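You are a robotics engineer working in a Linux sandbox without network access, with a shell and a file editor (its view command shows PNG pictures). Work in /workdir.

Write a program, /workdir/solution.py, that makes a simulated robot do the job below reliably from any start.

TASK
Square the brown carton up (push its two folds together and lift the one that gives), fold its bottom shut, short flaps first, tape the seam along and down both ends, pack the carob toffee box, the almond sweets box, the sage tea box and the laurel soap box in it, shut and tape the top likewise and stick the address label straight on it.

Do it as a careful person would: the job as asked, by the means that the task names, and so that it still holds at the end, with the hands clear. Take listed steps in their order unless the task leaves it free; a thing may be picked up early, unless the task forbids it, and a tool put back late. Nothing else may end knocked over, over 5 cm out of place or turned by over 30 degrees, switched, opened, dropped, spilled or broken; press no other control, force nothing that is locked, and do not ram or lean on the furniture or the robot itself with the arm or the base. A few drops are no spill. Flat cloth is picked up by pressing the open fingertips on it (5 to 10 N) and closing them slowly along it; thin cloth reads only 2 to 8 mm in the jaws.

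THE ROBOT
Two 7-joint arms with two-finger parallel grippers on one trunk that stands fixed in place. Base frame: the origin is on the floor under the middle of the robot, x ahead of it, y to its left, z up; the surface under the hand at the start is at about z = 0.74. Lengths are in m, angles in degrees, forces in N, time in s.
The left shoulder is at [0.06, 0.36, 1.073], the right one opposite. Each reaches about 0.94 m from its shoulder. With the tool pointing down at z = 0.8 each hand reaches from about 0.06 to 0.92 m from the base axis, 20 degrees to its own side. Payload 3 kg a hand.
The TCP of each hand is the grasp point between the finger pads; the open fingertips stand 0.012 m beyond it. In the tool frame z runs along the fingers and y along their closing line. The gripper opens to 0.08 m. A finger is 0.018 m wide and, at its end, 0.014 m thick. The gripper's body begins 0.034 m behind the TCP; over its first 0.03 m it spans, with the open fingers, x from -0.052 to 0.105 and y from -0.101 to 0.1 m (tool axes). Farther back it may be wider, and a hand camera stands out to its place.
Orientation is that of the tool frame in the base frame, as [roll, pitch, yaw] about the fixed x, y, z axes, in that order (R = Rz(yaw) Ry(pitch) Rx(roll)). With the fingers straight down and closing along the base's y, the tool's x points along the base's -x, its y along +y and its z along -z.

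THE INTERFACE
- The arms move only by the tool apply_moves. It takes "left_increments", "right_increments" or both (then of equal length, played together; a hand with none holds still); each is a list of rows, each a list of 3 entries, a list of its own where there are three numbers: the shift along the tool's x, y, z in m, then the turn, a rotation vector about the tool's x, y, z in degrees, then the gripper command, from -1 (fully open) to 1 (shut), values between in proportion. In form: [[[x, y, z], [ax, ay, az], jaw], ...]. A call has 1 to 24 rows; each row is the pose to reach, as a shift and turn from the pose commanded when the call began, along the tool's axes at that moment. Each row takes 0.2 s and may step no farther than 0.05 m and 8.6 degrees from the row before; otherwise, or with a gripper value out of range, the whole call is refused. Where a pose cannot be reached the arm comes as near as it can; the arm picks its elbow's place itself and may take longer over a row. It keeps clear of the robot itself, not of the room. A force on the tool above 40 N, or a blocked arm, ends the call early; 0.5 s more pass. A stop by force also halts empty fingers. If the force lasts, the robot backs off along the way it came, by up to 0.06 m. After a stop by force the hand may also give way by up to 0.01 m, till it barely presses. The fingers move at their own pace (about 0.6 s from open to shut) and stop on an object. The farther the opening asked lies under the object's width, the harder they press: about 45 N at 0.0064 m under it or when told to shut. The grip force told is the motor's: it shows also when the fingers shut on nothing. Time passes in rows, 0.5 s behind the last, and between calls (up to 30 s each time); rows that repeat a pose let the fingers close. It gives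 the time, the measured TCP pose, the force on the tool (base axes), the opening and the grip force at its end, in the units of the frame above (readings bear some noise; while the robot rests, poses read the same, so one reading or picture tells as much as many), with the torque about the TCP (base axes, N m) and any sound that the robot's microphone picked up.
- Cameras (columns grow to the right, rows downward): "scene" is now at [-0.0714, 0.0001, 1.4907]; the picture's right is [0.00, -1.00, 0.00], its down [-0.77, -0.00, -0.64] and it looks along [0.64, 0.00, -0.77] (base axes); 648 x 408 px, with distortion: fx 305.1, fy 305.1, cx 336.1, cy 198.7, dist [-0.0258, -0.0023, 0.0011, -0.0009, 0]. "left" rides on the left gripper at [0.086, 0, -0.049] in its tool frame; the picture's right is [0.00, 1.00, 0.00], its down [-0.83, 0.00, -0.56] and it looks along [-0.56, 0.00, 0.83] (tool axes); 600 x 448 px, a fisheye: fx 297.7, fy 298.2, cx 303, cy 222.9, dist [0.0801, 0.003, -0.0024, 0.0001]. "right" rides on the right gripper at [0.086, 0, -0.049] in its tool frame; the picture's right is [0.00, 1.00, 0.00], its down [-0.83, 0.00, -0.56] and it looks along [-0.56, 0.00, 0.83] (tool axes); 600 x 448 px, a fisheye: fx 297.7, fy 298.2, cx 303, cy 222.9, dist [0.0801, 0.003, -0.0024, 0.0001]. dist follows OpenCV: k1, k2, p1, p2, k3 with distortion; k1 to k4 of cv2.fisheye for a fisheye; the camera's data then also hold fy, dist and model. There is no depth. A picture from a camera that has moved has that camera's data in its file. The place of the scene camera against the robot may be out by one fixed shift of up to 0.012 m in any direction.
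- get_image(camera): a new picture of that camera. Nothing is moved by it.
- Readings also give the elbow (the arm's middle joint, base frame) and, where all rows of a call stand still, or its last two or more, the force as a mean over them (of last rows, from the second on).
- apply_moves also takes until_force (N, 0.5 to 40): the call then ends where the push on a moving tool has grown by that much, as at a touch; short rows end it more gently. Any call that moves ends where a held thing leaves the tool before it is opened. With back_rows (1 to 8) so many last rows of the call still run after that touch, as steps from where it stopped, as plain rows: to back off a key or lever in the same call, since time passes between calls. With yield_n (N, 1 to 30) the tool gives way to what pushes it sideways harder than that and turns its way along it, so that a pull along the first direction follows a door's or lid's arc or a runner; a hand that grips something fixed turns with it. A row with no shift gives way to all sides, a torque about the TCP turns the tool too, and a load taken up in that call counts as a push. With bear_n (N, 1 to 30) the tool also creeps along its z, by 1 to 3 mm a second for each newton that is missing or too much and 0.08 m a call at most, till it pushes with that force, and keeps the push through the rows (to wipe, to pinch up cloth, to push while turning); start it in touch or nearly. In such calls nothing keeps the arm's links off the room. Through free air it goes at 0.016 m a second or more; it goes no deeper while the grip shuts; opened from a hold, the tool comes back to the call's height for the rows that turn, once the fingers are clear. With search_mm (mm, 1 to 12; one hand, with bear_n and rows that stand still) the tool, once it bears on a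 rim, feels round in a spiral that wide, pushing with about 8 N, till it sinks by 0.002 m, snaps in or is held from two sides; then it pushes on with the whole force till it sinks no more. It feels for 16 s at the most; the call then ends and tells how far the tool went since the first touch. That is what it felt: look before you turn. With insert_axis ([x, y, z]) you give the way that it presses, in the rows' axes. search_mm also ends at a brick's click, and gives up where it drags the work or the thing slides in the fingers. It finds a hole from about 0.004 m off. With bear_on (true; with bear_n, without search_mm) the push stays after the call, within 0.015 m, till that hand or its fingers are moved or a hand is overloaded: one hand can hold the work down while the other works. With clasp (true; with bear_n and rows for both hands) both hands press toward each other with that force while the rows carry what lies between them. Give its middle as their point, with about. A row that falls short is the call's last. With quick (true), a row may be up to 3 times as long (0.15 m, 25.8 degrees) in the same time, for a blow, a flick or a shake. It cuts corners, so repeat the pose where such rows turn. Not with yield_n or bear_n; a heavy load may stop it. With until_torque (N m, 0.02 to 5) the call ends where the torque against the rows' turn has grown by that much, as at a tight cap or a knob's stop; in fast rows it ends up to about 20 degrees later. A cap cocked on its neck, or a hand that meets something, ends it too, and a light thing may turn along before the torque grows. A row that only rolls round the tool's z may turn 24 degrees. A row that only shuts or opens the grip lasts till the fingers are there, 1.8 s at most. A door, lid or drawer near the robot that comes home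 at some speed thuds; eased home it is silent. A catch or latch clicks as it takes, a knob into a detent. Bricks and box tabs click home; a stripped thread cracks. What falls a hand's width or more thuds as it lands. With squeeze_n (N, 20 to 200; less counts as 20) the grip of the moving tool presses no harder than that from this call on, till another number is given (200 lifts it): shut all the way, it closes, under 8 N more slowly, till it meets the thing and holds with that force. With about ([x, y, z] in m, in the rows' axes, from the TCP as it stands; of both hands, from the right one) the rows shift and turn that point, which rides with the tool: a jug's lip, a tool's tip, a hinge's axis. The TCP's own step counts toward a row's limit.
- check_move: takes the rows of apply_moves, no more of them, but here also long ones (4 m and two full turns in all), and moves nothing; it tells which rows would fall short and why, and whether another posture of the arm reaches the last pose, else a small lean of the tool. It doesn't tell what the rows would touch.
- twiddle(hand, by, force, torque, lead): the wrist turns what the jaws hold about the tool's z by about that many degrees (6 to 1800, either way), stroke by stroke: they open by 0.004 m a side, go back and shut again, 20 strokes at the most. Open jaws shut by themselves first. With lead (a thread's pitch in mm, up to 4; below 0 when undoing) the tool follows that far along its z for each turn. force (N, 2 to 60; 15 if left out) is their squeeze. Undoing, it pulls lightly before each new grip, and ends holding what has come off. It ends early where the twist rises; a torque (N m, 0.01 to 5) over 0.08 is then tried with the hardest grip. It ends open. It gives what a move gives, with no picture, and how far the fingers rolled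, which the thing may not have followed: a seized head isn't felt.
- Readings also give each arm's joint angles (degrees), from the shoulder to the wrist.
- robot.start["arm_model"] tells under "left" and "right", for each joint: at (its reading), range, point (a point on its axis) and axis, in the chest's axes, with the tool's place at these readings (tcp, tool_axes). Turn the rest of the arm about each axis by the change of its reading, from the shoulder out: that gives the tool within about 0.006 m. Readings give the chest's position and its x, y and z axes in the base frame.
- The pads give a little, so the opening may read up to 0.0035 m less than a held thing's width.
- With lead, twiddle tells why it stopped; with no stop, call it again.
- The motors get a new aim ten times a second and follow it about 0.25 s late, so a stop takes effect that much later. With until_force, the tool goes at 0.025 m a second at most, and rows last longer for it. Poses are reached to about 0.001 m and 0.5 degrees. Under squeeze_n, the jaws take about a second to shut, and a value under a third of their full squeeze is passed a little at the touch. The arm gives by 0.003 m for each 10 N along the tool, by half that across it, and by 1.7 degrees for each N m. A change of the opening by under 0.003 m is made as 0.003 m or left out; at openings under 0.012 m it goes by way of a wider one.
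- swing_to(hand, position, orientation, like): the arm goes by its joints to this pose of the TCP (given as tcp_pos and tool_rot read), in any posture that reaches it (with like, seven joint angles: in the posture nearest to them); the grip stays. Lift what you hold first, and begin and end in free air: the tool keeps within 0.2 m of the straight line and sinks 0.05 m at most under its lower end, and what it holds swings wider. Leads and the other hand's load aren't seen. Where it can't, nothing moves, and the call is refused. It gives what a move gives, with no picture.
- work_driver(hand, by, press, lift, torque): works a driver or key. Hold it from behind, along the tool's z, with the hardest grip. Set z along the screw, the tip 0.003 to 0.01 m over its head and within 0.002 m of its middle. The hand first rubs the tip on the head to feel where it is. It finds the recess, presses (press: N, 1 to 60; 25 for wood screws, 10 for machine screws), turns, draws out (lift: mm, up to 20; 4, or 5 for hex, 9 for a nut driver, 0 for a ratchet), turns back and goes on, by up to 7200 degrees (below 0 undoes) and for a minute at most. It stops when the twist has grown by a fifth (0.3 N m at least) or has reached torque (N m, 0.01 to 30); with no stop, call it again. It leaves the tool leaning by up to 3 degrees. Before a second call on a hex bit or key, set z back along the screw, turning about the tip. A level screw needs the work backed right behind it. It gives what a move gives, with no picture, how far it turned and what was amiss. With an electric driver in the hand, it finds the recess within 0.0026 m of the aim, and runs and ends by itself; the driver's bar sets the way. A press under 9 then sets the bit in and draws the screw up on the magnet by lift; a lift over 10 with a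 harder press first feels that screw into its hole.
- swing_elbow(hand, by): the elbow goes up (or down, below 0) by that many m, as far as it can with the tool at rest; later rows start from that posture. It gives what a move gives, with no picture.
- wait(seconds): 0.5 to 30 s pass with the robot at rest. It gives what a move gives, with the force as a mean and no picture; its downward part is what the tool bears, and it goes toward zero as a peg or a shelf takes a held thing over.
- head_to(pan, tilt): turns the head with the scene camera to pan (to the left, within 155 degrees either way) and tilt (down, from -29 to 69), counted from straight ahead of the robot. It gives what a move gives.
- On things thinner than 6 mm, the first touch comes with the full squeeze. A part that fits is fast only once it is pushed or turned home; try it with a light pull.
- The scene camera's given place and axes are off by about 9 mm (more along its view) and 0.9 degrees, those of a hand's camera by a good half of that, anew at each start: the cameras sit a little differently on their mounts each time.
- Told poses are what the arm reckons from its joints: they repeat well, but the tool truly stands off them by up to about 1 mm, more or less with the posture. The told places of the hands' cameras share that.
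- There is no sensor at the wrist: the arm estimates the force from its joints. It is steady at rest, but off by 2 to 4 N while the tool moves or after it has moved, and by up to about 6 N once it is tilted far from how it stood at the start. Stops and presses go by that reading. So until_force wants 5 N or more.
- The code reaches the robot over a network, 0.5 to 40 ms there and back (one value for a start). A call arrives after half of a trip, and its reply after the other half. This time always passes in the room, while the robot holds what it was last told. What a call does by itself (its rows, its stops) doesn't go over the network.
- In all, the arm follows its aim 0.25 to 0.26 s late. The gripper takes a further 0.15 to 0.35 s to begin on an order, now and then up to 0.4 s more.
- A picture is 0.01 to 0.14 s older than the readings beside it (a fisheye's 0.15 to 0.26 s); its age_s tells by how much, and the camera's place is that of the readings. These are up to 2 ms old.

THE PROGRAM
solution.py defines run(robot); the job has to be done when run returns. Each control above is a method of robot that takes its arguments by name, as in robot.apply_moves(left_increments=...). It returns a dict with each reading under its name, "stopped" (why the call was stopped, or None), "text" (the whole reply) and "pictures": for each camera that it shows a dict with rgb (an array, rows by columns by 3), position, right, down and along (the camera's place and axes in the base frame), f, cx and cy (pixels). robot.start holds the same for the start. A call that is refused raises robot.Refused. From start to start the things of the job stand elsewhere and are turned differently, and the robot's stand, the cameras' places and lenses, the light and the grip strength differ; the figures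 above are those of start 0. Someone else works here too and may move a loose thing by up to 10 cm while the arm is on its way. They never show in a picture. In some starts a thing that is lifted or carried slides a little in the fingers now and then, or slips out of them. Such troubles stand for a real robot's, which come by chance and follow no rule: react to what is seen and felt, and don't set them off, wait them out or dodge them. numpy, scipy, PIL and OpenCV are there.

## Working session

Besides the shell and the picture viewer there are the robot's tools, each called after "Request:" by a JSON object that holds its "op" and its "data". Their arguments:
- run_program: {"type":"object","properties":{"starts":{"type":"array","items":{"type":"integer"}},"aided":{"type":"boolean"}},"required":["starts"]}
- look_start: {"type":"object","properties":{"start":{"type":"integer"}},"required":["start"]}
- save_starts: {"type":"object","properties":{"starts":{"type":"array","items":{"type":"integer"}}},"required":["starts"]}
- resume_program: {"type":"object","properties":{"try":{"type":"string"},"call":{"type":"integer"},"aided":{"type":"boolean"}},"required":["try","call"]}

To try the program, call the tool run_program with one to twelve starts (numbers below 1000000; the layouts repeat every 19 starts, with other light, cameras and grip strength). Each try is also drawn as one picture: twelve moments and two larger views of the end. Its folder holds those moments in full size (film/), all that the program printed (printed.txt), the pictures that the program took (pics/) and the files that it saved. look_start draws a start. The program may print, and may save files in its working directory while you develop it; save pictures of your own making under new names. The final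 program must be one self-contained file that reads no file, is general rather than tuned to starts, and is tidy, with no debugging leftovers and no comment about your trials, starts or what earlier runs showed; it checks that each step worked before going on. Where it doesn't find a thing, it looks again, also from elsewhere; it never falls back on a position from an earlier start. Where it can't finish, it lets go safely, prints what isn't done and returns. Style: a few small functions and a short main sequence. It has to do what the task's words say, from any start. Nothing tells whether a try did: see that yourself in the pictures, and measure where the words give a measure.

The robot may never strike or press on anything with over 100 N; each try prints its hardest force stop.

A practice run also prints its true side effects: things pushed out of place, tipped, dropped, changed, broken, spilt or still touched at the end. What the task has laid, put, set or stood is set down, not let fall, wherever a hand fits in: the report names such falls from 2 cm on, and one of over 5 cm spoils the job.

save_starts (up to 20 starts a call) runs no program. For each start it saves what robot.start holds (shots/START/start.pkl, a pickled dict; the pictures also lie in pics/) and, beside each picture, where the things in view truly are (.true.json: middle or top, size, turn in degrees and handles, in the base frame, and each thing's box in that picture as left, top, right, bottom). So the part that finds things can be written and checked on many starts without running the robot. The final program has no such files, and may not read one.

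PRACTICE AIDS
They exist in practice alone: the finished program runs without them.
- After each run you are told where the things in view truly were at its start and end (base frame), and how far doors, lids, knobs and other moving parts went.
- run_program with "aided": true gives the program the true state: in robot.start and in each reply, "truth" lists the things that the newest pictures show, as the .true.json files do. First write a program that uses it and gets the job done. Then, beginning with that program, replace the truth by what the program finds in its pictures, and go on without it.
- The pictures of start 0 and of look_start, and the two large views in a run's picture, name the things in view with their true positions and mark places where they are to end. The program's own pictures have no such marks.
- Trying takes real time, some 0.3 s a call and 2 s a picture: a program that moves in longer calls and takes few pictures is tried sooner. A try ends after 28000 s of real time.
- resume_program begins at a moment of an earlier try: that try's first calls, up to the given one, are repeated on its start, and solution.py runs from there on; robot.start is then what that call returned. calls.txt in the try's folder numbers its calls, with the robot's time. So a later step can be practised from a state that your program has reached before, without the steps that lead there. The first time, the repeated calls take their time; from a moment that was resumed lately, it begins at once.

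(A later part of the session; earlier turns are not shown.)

```bash
cd /workdir && cat src/scene.py src/arms.py src/motion.py src/main.py
```

```text
HOME = both(lambda hand: way(hand, FAST, pose([0.48, -SIDE[hand] * 0.46, 1.16], aim(-Z, -X))))
AHEAD = (-5, 52)
SPREAD = [0.03, 0.03, 8, 10, 15, 15, 15, 15]


def alike(T, other):
    """Of a level pose and the same turned half round, the one that is more like another."""
    return T if T[:3, 0] @ other[:3, 0] > 0 else T @ level(0, 0, 0, 180)


class Scene:
    """What the cameras have shown of the table and the things on it."""

    def __init__(self, arms):
        self.arms, self.places, self.homes, self.gaze = arms, {}, {}, None
        self.mounts = {camera: np.eye(4) for camera in CAMERAS}
        self.table = self.bench = self.lean = self.needed = self.carton = self.states = self.shape = self.angles = None
        self.held = self.holder = self.grip = None

    def view(self, camera, gaze=AHEAD):
        robot = self.arms.robot
        if camera == "scene" and gaze != self.gaze:
            robot.head_to(pan=gaze[0], tilt=gaze[1])
            robot.wait(seconds=0.5)
            self.gaze = gaze
        return View(robot.get_image(camera=camera)["pictures"][camera], camera, self.mounts[camera])

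    def views_around(self):
        """Views of the table, each from somewhere else."""
        yield self.view("scene")
        self.arms.ready(HOME)
        for gaze in (AHEAD, (20, 50), (-30, 50), (-5, 65)):
            yield self.view("scene", gaze)
        for hand, x, y in (("left", 0.42, 0.15), ("left", 0.62, 0.2), ("right", 0.45, -0.2), ("right", 0.45, -0.5)):
            steps = way(hand, FAST, pose([x, y, 1.1], aim(-Z, -X)))
            if self.arms.plan(steps)[0] > 0:
                self.arms.ready(steps)
                yield self.view(hand)

    def seek(self, name, finder, *views):
        for view in chain(views, self.views_around()):
            found = finder(view)
            if found is not None:
                return found
        raise Failed(f"the {name} is nowhere to be seen")

    def note(self, name, T):
        self.places[name] = alike(T, self.places.get(name, T)) if name in BOXES else T
        self.arms.blocks[name] = blocks_of(name, T)

    def find(self, name, *views):
        self.note(name, self.seek(name, FINDERS[name], *views))

    def survey(self):
        self.arms.ready(HOME)
        view = self.view("scene")
        self.table = self.seek("table", find_table, view)
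        leaflet = find_leaflet(view, self.table)
        if leaflet is not None:
            self.note("leaflet", leaflet)
        for name in FINDERS:
            self.find(name, view)
        self.expect(self.seek("carton", lambda view: find_flat([view]), view), (lying, [2]))

    def calibrate(self):
        """Each hand looks at the boxes from four sides."""
        middle, views = np.mean([self.places[name][:3, 3] for name in BOXES], 0), [self.view("scene")]
        for hand in HANDS:
            inward = bearing(self.arms.links[hand].points[1] - middle)
            for roll, height in ((45, 1.06), (-15, 0.94), (-75, 1.06), (-135, 0.94), (-45, 1.0)):
                steps = way(hand, FAST, pose([*middle[:2], height], aim(-Z, turn(Z, inward - SIDE[hand] * roll)[:, 0])))
                if self.arms.plan(steps)[0] > 0:
                    self.arms.ready(steps)
                    views.append(self.view(hand))
            self.arms.ready(HOME)
        self.mounts = camera_mounts(views, self.places)

    def expect(self, F, *states):
        """Takes note of where the carton is and of the states (shape and angles) that it may be in, the likeliest first."""
        self.carton, self.states, (self.shape, self.angles) = at_level(F, TABLE), states, states[0]
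        self.arms.blocks["carton"] = [block_around(F, shape(*F[:2, 3], bearing(F[:, 0]), *angles)) for shape, angles in states]

    def best_fit(self, views, places):
        fits = [(shape, *fit_carton(views, shape, np.r_[place, angles], SPREAD[:3 + len(angles)]), 0.04 * (k > 0))
                for place in places for k, (shape, angles) in enumerate(self.states)]
        return max(fits, key=lambda found: found[2] - found[3])[:3]

    def carton_view(self, camera):
        """A view without the bits of outline that belong to other things or to the table's edge."""
        view = self.view(camera)
        others = np.array([placed(place, (2 * CORNERS - 1) * half) for place, half in blocks_without(self.arms, "carton")])
        on_table = np.array([inside(self.table, point) > 0.02 for point in view.at_height(view.card, TABLE)], bool)
        view.card = view.card[on_table & (silhouette_misses(others, view.pose, view.card) > 4)]
        return view

    def look(self):
        """Measures the carton with all cameras; it, or a box, may have been moved."""
        place = np.r_[self.carton[:2, 3], bearing(self.carton[:, 0])]
        for _ in range(2):
            views = [self.carton_view(camera) for camera in CAMERAS if (camera, self.held) != ("right", "tape gun")]
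            for name in set(BOXES) & set(self.arms.blocks):
                B = find_box(views[-1], name)
                if B is not None and not close(B, self.places[name], 0.025, 360):
                    self.note(name, B)
            shape, values, share = self.best_fit(views, [place])
            if share < 0.6:
                middle = np.median(views[-1].at_height(views[-1].card, TABLE + 0.06), 0)[:2] if len(views[-1].card) else place[:2]
                places = [place + [x, y, 0] for x in (-0.07, 0, 0.07) for y in (-0.07, 0, 0.07)] + [[*middle, place[2] + yaw] for yaw in range(-75, 90, 25)]
                rough = self.best_fit(views[-1:], places)[1]
                shape, values, share = self.best_fit(views, [rough[:3]])
            if share >= 0.6:
                return self.expect(level(*values[:2], TABLE, values[2]), (shape, values[3:]))
            self.arms.withdraw()
        raise Failed("the carton does not look as it should")

    def hold(self, name=None, hand=None, grip=None):
        """Takes note of what a hand holds and of how it holds that, or of the hands' being empty."""
        self.held, self.holder, self.grip = name, hand, grip
        self.arms.blocks.pop(name, None)
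        self.arms.links["right"].load, self.arms.top_pace = (gun_balls(), EASY) if name == "tape gun" else (HAND_BALLS, FAST)

    def look_at_grip(self):
        if self.held == "tape gun":
            check(np.allclose(handle_distances(self.view("right")), self.grip, 0.07, 0.002), "the tape gun has slid in the hand")
        elif self.held == "address label":
            grip = find_label_grip(self.view("right"), self.arms.at("left"), self.grip)
            if grip is not None:
                self.grip = grip
            elif find_label(self.view("scene")) is not None:
                self.hold()
                raise Failed("the label has stayed on its feeder")

    def approach(self, courses, touched, look):
        """Takes the hands to the start of a course and looks from there; tells which course it is."""
        for tries in range(4):
            if tries > 1:
                self.arms.withdraw(tries - 2)
            chosen = self.arms.ready(*courses(), touched=touched)
            look(starts(courses()[chosen]))
            if self.arms.poised(courses()[chosen], touched):
                return chosen
        raise Failed(f"the hands do not get to the {touched[0]}")

    def at_carton(self, courses):
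        chosen = self.approach(courses, ["carton"], lambda hands: (self.look_at_grip(), self.look()))
        return courses()[chosen]

    def at_thing(self, name, courses):
        return self.approach(courses, [name, "carton"], lambda hands: self.find(name, *map(self.view, hands)))


def starts(steps):
    return {h: step[h] for step in steps[::-1] for h in HANDS if h in step}


class Arms:
    """Moves the hands through courses: lists of steps, each with base-frame poses, a pace and jaw openings."""

    def __init__(self, robot):
        self.robot = robot
        self.reading = robot.wait(seconds=0.5)
        self.aimed = {h: self.at(h) for h in HANDS}
        self.opening = {h: 0.08 for h in HANDS}
        self.links = {h: Linkage(robot.start, h) for h in HANDS}
        self.blocks = {}
        self.heard = ""
        self.top_pace = FAST
        self.last_call = time.monotonic()

    def at(self, hand):
        R = Rotation.from_euler("xyz", self.reading[hand + "_tool_rot"], degrees=True)
        return pose(self.reading[hand + "_tcp_pos"], R.as_matrix())

    def width(self, hand):
        return self.reading[hand + "_gripper_width"]

    def force(self, hand):
        return np.array(self.reading[hand + "_force"])

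    def joints(self, hand):
        return np.array(self.reading[hand + "_joint angles"])

    def rows(self, hand, path):
        jaw = float(np.clip(1 - self.opening[hand] / 0.04, -1, 1))
        steps = np.linalg.inv(self.aimed[hand]) @ np.array(path)
        return [[s[:3, 3].tolist(), Rotation.from_matrix(s[:3, :3]).as_rotvec(degrees=True).tolist(), jaw] for s in steps]

    def fill(self, steps, pace):
        """Cuts the legs between steps into rows."""
        paths = {h: [self.aimed[h]] for h in HANDS if any(h in step for step in steps)}
        for step in steps:
            gaps = [gap(paths[h][-1], step[h]) for h in paths if h in step]
            count = int(np.ceil(max(1e-3, *(max(d / pace, a / min(8, 500 * pace)) for d, a in gaps))))
            for h, path in paths.items():
                path += leg(path[-1], step.get(h, path[-1]), count)
        return {h: path[1:] for h, path in paths.items()}

    def move(self, paths, **given):
        """One call of rows; gives the reason why it did not go through, if any."""
        try:
            self.reading = self.robot.apply_moves(**{h + "_increments": self.rows(h, path) for h, path in paths.items()}, **given)
        except self.robot.Refused as refusal:
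            return str(refusal)
        self.last_call = time.monotonic()
        self.heard += self.reading.get("heard") or ""
        gaps = np.array([gap(self.at(h), path[-1]) for h, path in paths.items()])
        stopped = self.reading["stopped"] or ("fell short" if (gaps > [0.018, 6]).any() else None)
        self.aimed.update({h: self.at(h) for h in HANDS} if stopped else {h: path[-1] for h, path in paths.items()})
        return stopped

    def play(self, steps, **given):
        """Goes through a course, which has to go through."""
        for (pace, jaws, wary), alike in groupby(steps, lambda step: (step["pace"], step["jaws"], step["wary"])):
            self.opening.update(jaws)
            touch = dict(until_force=9) if wary else {}
            paths = self.fill(list(alike), min(pace, self.top_pace))
            for first in range(0, len(next(iter(paths.values()))), 24):
                stopped = self.move({h: path[first:first + 24] for h, path in paths.items()}, **given, **touch)
                if stopped:
                    raise Failed(f"a move was stopped ({stopped})")

    def settle(self):
        """Waits till the hands, which touch nothing, stand still, and counts on from where they are."""
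        self.reading = self.robot.wait(seconds=0.5)
        self.aimed = {h: self.at(h) for h in HANDS}
        self.last_call = time.monotonic()

    def keep_in_touch(self):
        """The robot must not be left without a call during long planning."""
        if time.monotonic() > self.last_call + 20:
            self.settle()

    def options(self, hand, steps, touched, anew):
        """A hand's best ways into a course."""
        link, given = self.links[hand], [step[hand] for step in steps if hand in step]
        path = [given[0] if given else self.aimed[hand]]
        for step in steps:
            path.append(step.get(hand, path[-1]))
        blocks, passed = ([b for name, some in self.blocks.items() if (name in touched) == which for b in some] for which in (False, True))
        ways, tracks, marks, costs = link.options(self.joints(hand), self.aimed[hand], path[1:], blocks, passed, given and anew)
        keep = np.argsort(costs - np.minimum(marks, 0.6))[:24]
        return dict(kinds=keep, postures=ways[keep, -4], ways=link.balls(ways[keep]), tracks=link.balls(tracks[keep]),
                    marks=marks[keep] if given else np.ones(1), costs=costs[keep])

    def plan(self, steps, touched=(), margin=0, anew=True):
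        """Worth of a course (above 0 if it is safe), and how and in which order the hands get to its start."""
        self.keep_in_touch()
        left, right = (self.options(h, steps, touched, anew) for h in HANDS)
        lw, rw = left["ways"][:, None], right["ways"][None]
        orders = [np.minimum(apart(lw[:, :, 1:], rw[:, :, :1]), apart(lw[:, :, -1:], rw[:, :, 1:])).min(-1),
                  np.minimum(apart(lw[:, :, :1], rw[:, :, 1:]), apart(lw[:, :, 1:], rw[:, :, -1:])).min(-1)]
        between = np.minimum(apart(left["tracks"][:, None], right["tracks"][None]).min(-1) + 0.01, np.max(orders, 0)) / 0.04
        marks = np.minimum(np.minimum.outer(left["marks"], right["marks"]), between) - margin
        worth = np.where(marks > 0, 3 + np.minimum(marks, 0.5) + 0.15 * marks - np.add.outer(left["costs"], right["costs"]), marks)
        i, j = np.unravel_index(worth.argmax(), worth.shape)
        entries = [(h, found["kinds"][k], found["postures"][k]) for h, found, k in zip(HANDS, (left, right), (i, j))]
        ease = [min(order[i, j], 0.02) + 0.015 * (kind > 1) + 0.01 * order[i, j] for order, (_, kind, _) in zip(orders, entries)]
        return worth[i, j], entries if ease[0] >= ease[1] else entries[::-1]

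    def poised(self, steps, touched):
        """Whether the hands are about at the start of a course, in postures that can follow all of it."""
        return all(close(self.aimed[h], T, 0.02, 8) for h, T in starts(steps).items()) and self.plan(steps, touched, -0.16, False)[0] > 0

    def ready(self, *courses, touched=()):
        """Brings the hands to the start of the best of some courses, in postures that can follow all of it; tells which that is."""
        for attempt in range(4):
            plans = [self.plan(steps, touched, -0.05 * attempt) for steps in courses]
            best = int(np.argmax([worth for worth, _ in plans]))
            first = starts(courses[best])
            self.opening.update({h: jaw for step in courses[best] for h, jaw in step["jaws"].items() if step[h] is first[h]})
            if plans[best][0] > 0 and all(self.enter(h, first[h], kind, q) for h, kind, q in plans[best][1] if h in first):
                self.settle()
                return best
            self.withdraw(attempt)
        raise Failed("the arms find no way to their next place")

    def swing(self, hand, T, posture, splits=3):
        """Takes a hand to a pose by its joints, in halves if the robot finds no way for the whole."""
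        angles = Rotation.from_matrix(T[:3, :3]).as_euler("xyz", degrees=True)
        try:
            self.reading = self.robot.swing_to(hand=hand, position=T[:3, 3].tolist(), orientation=angles.tolist(), like=posture.tolist())
        except self.robot.Refused:
            half = (self.joints(hand) + posture) / 2
            (p,), (R,) = self.links[hand].forward(half[None])[:2]
            return splits and p[2] > 1.05 and self.swing(hand, pose(p, R), half, splits - 1) and self.swing(hand, T, posture, splits - 1)
        self.aimed[hand] = self.at(hand)
        return True

    def enter(self, hand, T, kind, posture):
        """Takes a hand to a pose: straight (kind 0), overhead (1) or by a swing into a posture."""
        up, over = (self.links[hand].raised(end) for end in (self.aimed[hand], T))
        if kind > 1:
            self.play(way(hand, FAST, up))
            if not self.swing(hand, over, posture):
                return False
        self.play(way(hand, FAST, *([up, over, T] if kind == 1 else [T])))
        return True

    def glide(self, hand, pace, *poses, **given):
        """Moves a hand, which may stop short."""
        path = self.fill(way(hand, pace, *poses), min(pace, self.top_pace))[hand]
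        any(self.move({hand: path[first:first + 24]}, **given) for first in range(0, len(path), 24))

    def back_off(self, holding=None):
        """Empty hands open, and hands that are low down go back and up."""
        self.opening.update({h: max(self.opening[h], 0.03) for h in HANDS if h != holding})
        for h in HANDS:
            T = self.aimed[h]
            back = T @ pose(-0.03 * Z * (T[2, 2] < -0.3 and h != holding))
            self.glide(h, EASY, T, T, T, *([back, hovering(back, 0.08)] if T[2, 3] < 0.97 else []))
        self.settle()

    def withdraw(self, variant=0):
        """Both hands go up and out to their own sides; one that is cramped swings there."""
        for h in sorted(HANDS, key=lambda h: -SIDE[h] * self.aimed[h][1, 3]):
            link, here, other = self.links[h], self.aimed[h], other_hand(h)
            up = link.raised(here)
            side = pose([0.52 - 0.05 * (variant % 2), -SIDE[h] * (0.4 - 0.06 * variant), up[2, 3] + 0.02 * variant], up[:3, :3])
            for path in ([up, side], [blend(here, up, 0.4), side], [up, blend(up, side, 0.5)], [up]):
                track, mark = link.follow(self.joints(h)[None], [here] + [T for A, B in zip([here] + path, path) for T in leg(A, B, 4)], [])
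                if mark[0] > -0.2 and apart(link.balls(track[0, 2:]), self.links[other].balls(self.joints(other))).min() > 0:
                    self.glide(h, FAST, *path)
                    break
            else:
                self.glide(h, EASY, at_level(here, up[2, 3]))
                if self.aimed[h][2, 3] > 1.02:
                    self.swing(h, pose(side[:3, 3], aim(-Z, -X)), link.zero)
import time
from functools import partial, reduce
from itertools import chain, groupby

import cv2
import numpy as np
from scipy.spatial.transform import Rotation

HANDS = ("left", "right")
SIDE = {"left": -1, "right": 1}
X, Y, Z = np.eye(3)
TABLE = 0.74
TIP, FINGER = 0.012, 0.009
LONG, WIDE, HIGH, FLAP, CARD = 0.102, 0.077, 0.091, 0.075, 0.004


class Failed(Exception):
    """A step of the job did not work."""


class GivenUp(Exception):
    """A step of the job did not work however often it was tried."""


def check(worked, trouble):
    if not worked:
        raise Failed(trouble)


def other_hand(hand):
    return HANDS[hand == "left"]


def unit(v):
    v = np.asarray(v, float)
    return v / np.linalg.norm(v)


def turn(axis, degrees):
    return Rotation.from_rotvec(unit(axis) * np.radians(degrees)).as_matrix()


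def pose(position, rotation=None):
    T = np.eye(4)
    T[:3, 3] = position
    if rotation is not None:
        T[:3, :3] = rotation
    return T


def level(x, y, z, yaw):
    return pose([x, y, z], turn(Z, yaw))


def bearing(v):
    return np.degrees(np.arctan2(v[1], v[0]))


def aim(fingers, camera):
    """Tool rotation with the fingers along one direction and the camera toward another."""
    z = unit(fingers)
    x = unit(np.asarray(camera, float) - z * np.dot(camera, z))
    return np.column_stack([x, np.cross(z, x), z])


def shifted(T, shift):
    return pose(T[:3, 3] + shift, T[:3, :3])


def at_level(T, z):
    return shifted(T, (z - T[2, 3]) * Z)


def turned(T, point, axis, degrees):
    R = turn(axis, degrees)
    return pose(point + R @ (T[:3, 3] - point), R @ T[:3, :3])


def tool_at(point, R, offset=(0, 0, TIP)):
    """Pose that brings a point of the tool (the fingertips, if not given) to a place."""
    return pose(np.asarray(point, float) - R @ np.asarray(offset, float), R)


def gap(A, B):
    """Distance in m and angle in degrees between two poses."""
    angle = Rotation.from_matrix(A[:3, :3].T @ B[:3, :3]).magnitude()
    return np.linalg.norm(A[:3, 3] - B[:3, 3]), np.degrees(angle)


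def close(A, B, distance, angle):
    return all(np.less(gap(A, B), (distance, angle)))


def blend(A, B, share):
    spin = Rotation.from_matrix(A[:3, :3].T @ B[:3, :3]).as_rotvec()
    return pose(A[:3, 3] + share * (B[:3, 3] - A[:3, 3]),
                A[:3, :3] @ Rotation.from_rotvec(spin * share).as_matrix())


def leg(A, B, count):
    return [blend(A, B, (k + 1) / count) for k in range(count)]


def placed(T, points):
    return np.asarray(points, float) @ T[:3, :3].T + T[:3, 3]


def run(robot):
    scene = Scene(Arms(robot))
    to_do = list(STEPS)
    try:
        while to_do:
            insist(to_do[0], scene)
            to_do.pop(0)
    except GivenUp:
        print("Not done:", ", ".join(step.__name__.replace("_", " ") for step in to_do))
    finish(scene)
```

```bash
cd /workdir && cat src/sight.py
```

```text
BOXES = {"carob toffee box": (0.08, 0.05, 0.032), "almond sweets box": (0.08, 0.052, 0.036),
         "sage tea box": (0.07, 0.048, 0.04), "laurel soap box": (0.075, 0.05, 0.03)}
LABEL_HEIGHT, GUN_HEIGHT = 0.815, 0.769
GRID = np.stack(np.meshgrid(np.arange(0.1, 1.2, 0.005), np.arange(-1.0, 0.8, 0.005), [TABLE], indexing="ij"), -1)[:, :, 0]


def white_patches(view, z, length, width, slack):
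    """Poses of the white patches of about a size, the best match first."""
    white = (view.light > 0.2) & (view.mask("table") == 0)
    found = [(max(abs(a / length - 1), abs(b / width - 1)), T) for T, a, b in view.blobs(white.astype(np.uint8), z)]
    return [T for off, T in sorted(found, key=lambda patch: patch[0]) if off < slack]


def find_box(view, name, slack=0.16, floor=TABLE):
    """The middle of a box's top, known by the white oval on it and the colour around that."""
    length, width, height = BOXES[name]
    ring = [[r * length * np.cos(a), r * width * np.sin(a), 0] for r in (0.48, 0.55, 0.62, 0.7) for a in np.arange(0, 6.28, 0.2)]
    for T in white_patches(view, floor + height, 0.89 * length, 0.76 * width, slack):
        votes = {other: view.sample(view.mask(other), placed(T, ring)).sum() for other in BOXES}
        if max(votes, key=votes.get) == name and votes[name] > 6:
            return T


def find_label(view, slack=0.12):
    """The middle of the label on its feeder, x toward the feeder's back."""
    for T in white_patches(view, LABEL_HEIGHT, 0.132, 0.088, slack):
        behind, before = (np.median(view.sample(view.light, placed(T, [[s * 0.068, y, 0] for y in (-0.02, 0, 0.02)]))) for s in (1, -1))
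        if min(behind, before) < -0.3:
            return T if T[0, 0] > 0 else T @ level(0, 0, 0, 180)


def match_label(view, near):
    """The pose near another at which the label's rim shows best, white within and darker without."""
    def rim(out):
        return ([[x, g * (0.038 + out), 0] for x in np.linspace(-0.03, 0.05, 9) for g in (1, -1)]
                + [[0.057 + out, y, 0] for y in np.linspace(-0.03, 0.03, 9)])

    shifts = np.arange(-0.021, 0.022, 0.003)
    tries = [near @ level(x, y, 0, yaw) for x in shifts for y in shifts for yaw in range(-24, 25, 2)]
    inner, outer = (view.sample(view.light, np.array([placed(T, rim(out)) for T in tries])) for out in (-0.002, 0.002))
    shown = np.clip((inner - outer) / 0.3, 0, 1).mean(1)
    best = [T for T, share in zip(tries, shown) if share > max(0.6, shown.max() - 0.03)]
    return reduce(lambda mean, k: blend(mean, best[k], 1 / (k + 1)), range(len(best)), near) if best else None


def find_label_grip(view, tool, grip):
    """The turn and shift of the hand with which the label in it hangs true; it may have slid."""
    usual = tool @ np.linalg.inv(grip)
    hanging = level(*usual[:3, 3], bearing(usual[:, 2])) @ pose([0.034, 0, -0.048], turn(Y, 57))
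    found = match_label(view, hanging)
    if found is not None:
        off = np.linalg.inv(hanging) @ found
        return np.linalg.inv(usual) @ hanging @ np.linalg.inv(level(0, off[1, 3], 0, bearing(off[:, 0]))) @ np.linalg.inv(hanging) @ tool


def find_gun(view):
    """The tape gun lying on its side, known by its round red hub and its red handle."""
    red = view.mask("red")
    for hub, a, b in view.blobs(red, GUN_HEIGHT + 0.026):
        if 0.058 < b <= a < 0.082:
            points = view.at_height(view.rays(np.argwhere(cv2.erode(red, np.ones((2, 2))))[:, ::-1] - 0.5), GUN_HEIGHT + 0.005) - hub[:3, 3]
            points = points[np.abs(np.hypot(*points.T[:2]) - 0.13) < 0.06, :2]
            if len(points) > 30:
                middle = np.median(points, 0)
                yaw = bearing(-middle) - np.degrees(np.arcsin(0.026 / np.linalg.norm(middle)))
                return level(*hub[:2, 3], GUN_HEIGHT, yaw) @ pose([-0.037, -0.009, 0])


def handle_distances(view):
    """How far four stretches of the held tape gun's handle are from the hand's camera, by how wide they look."""
    r, g, b = view.rgb.transpose(2, 0, 1)
    parts = cv2.connectedComponents(((r > 1.45 * np.maximum(g, b)) & (g < 1.3 * b + 4)).astype(np.uint8))[1]
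    widths = np.sum(parts[40:360] == max(1, parts[200, 303]), axis=1).reshape(4, -1)
    return 0.022 * view.lens[0, 0] / (1 + np.median(widths, 1))


def patches(mask, grain):
    """Outlines in the base frame of the patches of a mask over the grid, without specks up to a size in cells."""
    mask = cv2.morphologyEx(cv2.morphologyEx(mask, cv2.MORPH_CLOSE, np.ones((3, 3))), cv2.MORPH_OPEN, np.ones((grain, grain)))
    rims = cv2.findContours(mask, cv2.RETR_EXTERNAL, cv2.CHAIN_APPROX_SIMPLE)[0]
    return [GRID[rim[:, 0, 1], rim[:, 0, 0], :2].astype(np.float32) for rim in rims]


def find_table(view):
    """The outline of the table's top."""
    green = [rim for rim in patches(view.sample(view.mask("table"), GRID), 15) if cv2.contourArea(rim) > 0.02]
    return cv2.convexHull(np.vstack(green)) if green else None


def inside(table, point):
    return cv2.pointPolygonTest(table, (float(point[0]), float(point[1])), True)


def find_leaflet(view, table):
    """The middle of the leaflet's foot: the near edge of the large pale patch that stands on the table."""
    pale = view.sample(view.mask("grey") & (view.light > -0.1), GRID)
    pale[pale > 0] = [inside(table, point) > 0.04 for point in GRID[pale > 0]]
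    hulls = [cv2.convexHull(rim) for rim in patches(pale, 1)]
    hull = max(hulls, key=cv2.contourArea, default=np.zeros((1, 1, 2), np.float32))
    corners = cv2.approxPolyDP(hull, 0.012, True)[:, 0]
    ends = max(zip(corners, np.roll(corners, 1, 0)), key=lambda ends: ends[1][1] - ends[0][1])
    if ends[1][1] - ends[0][1] > 0.2:
        return level(*np.mean(ends, 0), TABLE, bearing(ends[1] - ends[0]) - 90)


def fit_carton(views, shape, guess, spread):
    """Values of a shape that match the carton's outline, and the share of that which they explain; the scene camera may be a little out."""
    def misses(values, edges):
        solids = shape(*values[2:])
        return [silhouette_misses(solids + np.r_[values[:2], 0] * (view.camera == "scene"), view.pose, rays) for view, rays in zip(views, edges)]

    around = [view.card[np.hypot(*(view.at_height(view.card, TABLE + 0.05)[:, :2] - guess[:2]).T) < 0.33] for view in views]
    gates = [30 / np.linalg.norm(view.pose[:3, 3] - [*guess[:2], TABLE]) for view in views]
    guess = np.r_[0.0, 0.0, guess]
    near = [rays[miss < gate] for rays, miss, gate in zip(around, misses(guess, around), gates)]
    values = fit(lambda values: np.concatenate(misses(values, near)), guess, np.r_[0.002, 0.002, spread])
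    left = np.concatenate(misses(values, around))
    return values[2:], np.sum(np.abs(left) < 2) / max(len(left), 100)


def find_flat(views):
    """The middle of the flat carton's lowest wall, x toward the fold that gives; the slots between the flaps tell which that is."""
    card = np.max([view.sample(view.mask("card"), GRID + 0.01 * Z) for view in views], 0)
    for rim in sorted((r for r in patches(card, 13) if 0.04 < cv2.contourArea(r) < 0.12), key=lambda r: abs(cv2.contourArea(r) - 0.083)):
        middle, sides, yaw = cv2.minAreaRect(rim)
        slots = [[[0.05 + x, y, 0.012] for x in np.arange(-0.008, 0.009, 0.002)] for y in (-0.1, -0.08, -0.06, 0.06, 0.08, 0.1)]
        options = []
        for yaw in yaw + 90 * (sides[0] < sides[1]) + np.array([0, 180]):
            values, share = fit_carton(views, lambda *v: lying(*v, 2), [*placed(level(*middle, 0, yaw), -0.075 * X)[:2], yaw], [0.05, 0.05, 10])
            F = level(*values[:2], TABLE, values[2])
            options.append((sum(np.ptp(view.sample(view.light, placed(F, slots)), axis=1).sum() for view in views), share, F))
        _, share, F = max(options, key=lambda option: option[0])
        if share > 0.5:
            return F


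FINDERS = {"label": find_label, "tape gun": find_gun, **{name: partial(find_box, name=name) for name in BOXES}}


def camera_mounts(views, places):
    """How the cameras really sit on their mounts, from the white patches that they see from many sides."""
    names = ["label", *BOXES]
    seen = [(view, k, FINDERS[name](view, slack=0.09)) for view in views for k, name in enumerate(names)]
    seen = [(view, k, unit(placed(np.linalg.inv(view.pose), T[:3, 3]))) for view, k, T in seen if T is not None]

    def mounts(values):
        return dict(zip(CAMERAS, map(nudge, values[:18].reshape(3, 6))))

    def misses(values):
        mount, points = mounts(values), np.column_stack([values[18:].reshape(-1, 2), [places[name][2, 3] for name in names]])
        return 1500 * np.concatenate([unit(placed(np.linalg.inv(view.told @ mount[view.camera]), points[k])) - ray for view, k, ray in seen])

    if min(sum(view.camera == camera for view, _, _ in seen) for camera in CAMERAS) < 3:
        raise Failed("the cameras see too little to be set against each other")
    spread = np.r_[np.repeat([0.004, 0.008, 0.004, 0.008, 0.01, 0.012], 3), [0.05] * 10]
    return mounts(fit(misses, np.r_[np.zeros(18), np.ravel([places[name][:2, 3] for name in names])], spread, (30, 3, 1)))
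```

```bash
cd /workdir && ls runs/084_start32 runs/084_start32/film | head -40; ls runs/084_start32/pics | tail -60; cat src/dev.py src/devrun.py
```

```text
runs/084_start32:
calls.txt
film
film.png
log.pkl
log.txt
pics
printed.txt
solution.py
state14.pkl
state15.pkl
state16.pkl

runs/084_start32/film:
00_0s.png
01_171s.png
02_681s.png
03_1106s.png
04_1334s.png
05_1366s.png
06_1422s.png
07_1449s.png
08_1479s.png
09_1500s.png
10_1513s.png
11_1520s.png
899_left.json
899_left.png
902_scene.json
902_scene.png
906_scene.json
906_scene.png
909_scene.json
909_scene.png
912_scene.json
912_scene.png
915_scene.json
915_scene.png
918_left.json
918_left.png
923_left.json
923_left.png
926_scene.json
926_scene.png
930_scene.json
930_scene.png
933_scene.json
933_scene.png
936_scene.json
936_scene.png
939_scene.json
939_scene.png
942_left.json
942_left.png
950_left.json
950_left.png
953_scene.json
953_scene.png
957_scene.json
957_scene.png
960_scene.json
960_scene.png
963_scene.json
963_scene.png
966_scene.json
966_scene.png
969_left.json
969_left.png
972_left.json
972_left.png
975_scene.json
975_scene.png
979_scene.json
979_scene.png
982_scene.json
982_scene.png
985_scene.json
985_scene.png
988_scene.json
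988_scene.png
991_left.json
991_left.png
996_left.json
996_left.png
999_scene.json
999_scene.png

# ---------------- dev helpers ----------------
import pickle, time
np.set_printoptions(precision=4, suppress=True, linewidth=200)
import builtins
LOG = open('log.txt', 'w')
def print(*a, **k):
    builtins.print(*a, **k, file=LOG); LOG.flush()
class Spy:
    def __init__(s, robot):
        s.r = robot; s.start = robot.start; s.Refused = robot.Refused; s.n = 0; s.truth = {}; s.log = []; s.verbose = True
        s.take(robot.start)
        s.first = robot.start if 'arm_model' in robot.start else MODEL
    def take(s, o):
        s.fresh = {t['name'].replace('brown carton ', ''): t for t in o.get('truth', [])}
        s.truth.update(s.fresh)
    def __getattr__(s, name):
        def call(**k):
            try: o = getattr(s.r, name)(**k)
            except s.Refused as e: print('  REFUSED', str(e)[:330]); raise
            s.n += 1; s.take(o)
            s.log.append((s.n, name, {a: b for a, b in o.items() if a not in ('pictures', 'text')}))
            if s.verbose and 't' in o:
                hs = [h for h in HANDS if h + '_increments' in k or k.get('hand') == h] or HANDS
                f = lambda v, d=3: '[' + ' '.join(f'{x:.{d}f}' for x in v) + ']'
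                extra = [l for l in o['text'].split('\n') if not l.startswith(('t:', 'left_', 'right_', 'chest', 'head', 'left joints', 'right joints', 'stops so far'))]
                extra = [l[:130] for l in extra]
                print(f"#{s.n} {o['t']:.0f}s {name[:5]}", *[f"{h[0].upper()}{f(o[h+'_tcp_pos'])} F{f(o[h+'_force'],1)} w{o[h+'_gripper_width']*1000:.0f}" + (f" q{f(o[h+'_joint angles'],0)}" if s.verbose > 1 else '') for h in hs], s.angles(), *extra)
            elif s.verbose and name == 'get_image':
                print(f"#{s.n} pic {k['camera']}", s.angles())
            return o
        return call
    def angles(s):
        return ' '.join(''.join(w[0] for w in n.split()[:2]) + f"{t['now']:.1f}" for n, t in sorted(s.fresh.items()) if 'now' in t)
    def show(s, *names):
        for n, t in s.fresh.items():
            if any(m in n for m in names): print('   ', {a: b for a, b in t.items() if a != 'box'})
    def save(s):
        pickle.dump(s.log, open('log.pkl', 'wb'))

def run(robot):
    spy = Spy(robot)
    try:
        main(spy)
    except Exception:
        import traceback; print(traceback.format_exc()); builtins.print(traceback.format_exc()[-600:])
    spy.save()
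    print('END', spy.n)

CAM = np.array([[0, 1, 0], [-.8266, 0, -.5628], [-.5628, 0, .8266]]).T
def eye_pose(cam, target, right):
    cam = np.array(cam, float); al = unit(np.array(target) - cam)
    r = unit(np.array(right, float) - al * np.dot(right, al)); R = np.array([r, np.cross(al, r), al]).T @ CAM.T
    u, _, vt = np.linalg.svd(R); R = u @ vt
    return pose(cam - R @ np.array([.086, 0, -.049]), R)

MODEL={'arm_model': {'left': {'at': [6.88, 0.76, 2.13, 116.18, -0.03, 63.05, 9.04], 'range': [[-164.0, 164.0], [-99.0, 99.0], [-164.0, 164.0], [6.0, 174.0], [-164.0, 164.0], [-33.0, 179.0], [-209.0, 119.0]], 'point': [[0.06, 0.36, 0.0], [0.06, 0.36, 0.0], [0.0642, 0.3595, 0.316], [0.1456, 0.3466, 0.3149], [0.5207, 0.287, 0.2144], [0.5207, 0.287, 0.2144], [0.6076, 0.2732, 0.1075]], 'axis': [[0.0, 0.0, -1.0], [0.1198, 0.9928, 0.0], [-0.0132, 0.0016, -0.9999], [0.1567, 0.9876, -0.0005], [-0.8804, 0.1399, 0.4531], [0.157, 0.9876, 0.0], [-0.0002, 0.0001, 1.0]], 'slides': [False, False, False, False, False, False, False], 'tcp': [0.6076, 0.2732, 0.0075], 'tool_axes': [[-1.0, -0.0002, -0.0002], [-0.0002, 1.0, -0.0001], [0.0002, -0.0001, -1.0]]}, 'right': {'at': [10.23, -3.97, 4.94, 135.65, 0.46, 48.3, 14.88], 'range': [[-164.0, 164.0], [-99.0, 99.0], [-164.0, 164.0], [6.0, 174.0], [-164.0, 164.0], [-33.0, 179.0], [-209.0, 119.0]], 'point': [[0.06, -0.36, 0.0], [0.06, -0.36, 0.0], [0.0385, -0.3639, 0.3152], [0.1179, -0.3423, 0.3209], [0.4479, -0.2542, 0.1271], [0.4479, -0.2542, 0.1271], [0.533, -0.2316, 0.0201]], 'axis': [[0.0, 0.0, 1.0], [-0.1775, 0.9841, 0.0], [-0.0682, -0.0123, 0.9976], [-0.2614, 0.9652, -0.006], [0.7218, 0.1913, -0.6652], [-0.2563, 0.9666, 0.0], [0.0001, 0.0, -1.0]], 'slides': [False, False, False, False, False, False, False], 'tcp': [0.533, -0.2316, -0.0799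], 'tool_axes': [[-1.0, 0.0005, -0.0001], [0.0005, 1.0, 0.0], [0.0001, 0.0, -1.0]]}}, 'chest position': [-0.0001, 0.0001, 1.073], 'chest axes': [[1.0, 0.0004, 0.0], [-0.0004, 1.0, 0.0], [0.0, 0.0, 1.0]]}

# ---------------- dev run ----------------
import base64, traceback
def _mm(v): return '[' + ' '.join('%.0f' % (1000 * x) for x in v) + ']'
def _f(T): return '(%.3f,%.3f,%.0f)' % (*T[:2, 3], bearing(T[:, 0]))
def _wrap(cls, name, after):
    old = getattr(cls, name) if isinstance(cls, type) else cls[name]
    def new(*a, **k):
        t0 = time.process_time(); out = old(*a, **k); after(out, time.process_time() - t0, *a, **k); return out
    setattr(cls, name, new) if isinstance(cls, type) else cls.__setitem__(name, new)
SPY = None; LAST = {}
def _note(out, dt, s, name, T):
    t = SPY.fresh.get({'label': 'address label', 'tape gun': 'red tape gun'}.get(name, name)); e = ''
    if t and name != 'leaflet': e = 'err%s %.1f' % (_mm(T[:2, 3] - t['centre'][:2]), (bearing(T[:, 0]) - t['yaw'] - 90 * (name == 'label') + 90) % 180 - 90)
    print('  note', name[:6], _f(T), e)
def _true_carton(s):
    t = SPY.truth.get('brown carton')
    if not t: return ''
    c = np.array(t['centre']); loc = (c - s.carton[:3, 3]) @ s.carton[:3, :3]
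    if s.shape is not lying: loc[1] -= np.sign(loc[1]) * .077
    return 'err%s yaw%.1f tilt%s' % (_mm(loc[:2]), (t['yaw'] - bearing(s.carton[:, 0]) + 90) % 180 - 90, t['tilt']) + ' ' + ' '.join(''.join(w[0] for w in n.split()[:2]) + '%.0f' % v['now'] for n, v in sorted(SPY.truth.items()) if 'now' in v and (abs(v['now']) > 2.5) and n not in ('back wall', 'right wall'))
def _look(out, dt, s, *o): print('  look', [n for n, v in SHAPES.items() if v is s.shape][0], _f(s.carton), np.round(s.angles).astype(int), 'sh%.2f' % LAST['share'], _true_carton(s), '%.0fs' % dt)
def _fit(out, dt, *a): LAST['share'] = out[1]; LAST.setdefault('all', []).append(round(float(out[1]), 2))
def _ready(out, dt, s, *c, **k): print('  ready', out, '/', len(c), LAST.get('plans', [])[-len(c):][out], '%.0fs' % dt); LAST['plans'] = []
def _plan(out, dt, s, *a, **k): LAST.setdefault('plans', []).append('%.2f %s' % (out[0], ''.join(h[0] + str(min(int(kind), 2)) for h, kind, q in out[1])))
def _enter(out, dt, s, hand, T, kind, q):
    if kind > 1 or not out:
        last = [o for n, name, o in SPY.log if name == 'swing_to']
        print('  enter', hand, out, 'dq', (last[-1][hand + '_joint angles'] - q).round().astype(int) if out else '', q.round().astype(int))
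_wrap(Arms, 'poised', lambda out, *a: out or print('  NOT POISED', LAST.get('plans', [])[-1:]))
_wrap(Scene, 'note', _note); _wrap(Scene, 'look', _look); _wrap(globals(), 'fit_carton', _fit); _wrap(Arms, 'ready', _ready); _wrap(Arms, 'plan', _plan); _wrap(Arms, 'enter', _enter)
_wrap(Arms, 'withdraw', lambda *a: print('  WITHDRAW', LAST.get('plans', [])[-8:], LAST.get('all', [])[-3:]))
_wrap(globals(), 'choose_bench', lambda out, dt, *a: print('  bench', _f(out[0]), 'lean %.0f of %.0f' % (out[1], a[-1]), '%.0fs' % dt))
for _n in ('choose_opening',): _wrap(globals(), _n, lambda out, dt, *a, n=_n: print(' ', n, _f(out), '%.0fs' % dt))
_wrap(globals(), 'choose_route', lambda out, dt, *a: print('  route', *map(_f, out), '%.0fs' % dt))
_wrap(globals(), 'camera_mounts', lambda out, dt, *a: print('  mounts', *[_mm(T[:3, 3]) + str(Rotation.from_matrix(T[:3, :3]).as_rotvec(degrees=True).round(1)) for T in out.values()]))
def _grip(out, dt, view):
    T = ARMS.at('right'); t = SPY.fresh.get('red tape gun'); f = lambda c, h: '%s ry%.0f' % (_mm(c), np.degrees(np.arctan2((c - h)[2], (h - c)[0])))
    print('  grip', _mm(out), 'true', t and f(*placed(np.linalg.inv(T), [t['centre'], t['handles'][0]])))
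_wrap(globals(), 'handle_distances', _grip)
_wrap(Strip, 'push', lambda out, dt, s, n: print('  push %.1f' % out, _mm(placed(np.linalg.inv(s.C), s.roller())), 'C', _mm(s.C[:3, 3])))
_wrap(globals(), 'let_go', lambda *a: print('  LET GO done'))
_init = Failed.__init__
def _failed(s, *a):
    _init(s, *a); print('  FAILED', str(a[0])[:150], *['%s:%d' % (f.name, f.lineno) for f in traceback.extract_stack()[:-1] if f.name not in ('new', 'check') and f.filename.endswith('solution.py')][-5:], LAST.get('plans', [])[-4:], LAST.get('all', [])[-4:]); TROUBLES.append(str(a[0])[:60])
Failed.__init__ = _failed; TROUBLES = []
SHAPES = {'lying': lying, 'bottom': BOTTOM_UP, 'top': TOP_UP, 'end': on_end}
def _state(scene, k):
    a = scene.arms
    d = {n: v for n, v in scene.__dict__.items() if n not in ('arms', 'shape', 'states')}
    return dict(k=k, scene=d, shape=[n for n, v in SHAPES.items() if v is scene.shape], blocks=a.blocks, opening=a.opening, aimed=a.aimed, first={n: SPY.first[n] for n in ('arm_model', 'chest position', 'chest axes')})
def run(robot):
    global SPY, ARMS
    SPY = spy = Spy(robot); first = 0; now = robot.wait(seconds=0.5)['t'] if RESUME else 0; state = pickle.loads(base64.b64decode(min(RESUME, key=lambda r: abs(r[0] + 0.6 - now))[1])) if RESUME else None; spy.n += bool(RESUME)
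    if state: spy.first = state['first']
    spy.start = spy.first; ARMS = arms = Arms(spy); scene = Scene(arms); result = 'DONE'
    if state:
        scene.__dict__.update(state['scene']); scene.shape = SHAPES[state['shape'][0]]; arms.blocks, arms.opening, first = state['blocks'], state['opening'], state['k']; scene.states = [(scene.shape, scene.angles)]; scene.hold(scene.held, scene.holder, scene.grip)
    try:
        for k, step in list(enumerate(STEPS))[first:STOP]:
            print('STEP', k, step.__name__, 'call', spy.n, 't', arms.reading['t']); pickle.dump(dict(_state(scene, k), call=spy.n), open('state%02d.pkl' % k, 'wb'))
            result = 'in ' + step.__name__; insist(step, scene); result = 'DONE'
        if STOP: pickle.dump(dict(_state(scene, STOP), call=spy.n), open('state%02d.pkl' % STOP, 'wb'))
        finish(scene)
    except Exception as e:
        print(*['%s:%d' % (f.name, f.lineno) for f in traceback.extract_tb(e.__traceback__) if f.name != 'new']); print(LAST.get('plans', [])[-8:], LAST.get('all', [])[-5:]); result += ' ' + repr(e)
        for c in CAMERAS: spy.get_image(camera=c)
    spy.save(); print('END', spy.n, result); builtins.print(result[:100], TROUBLES)
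```

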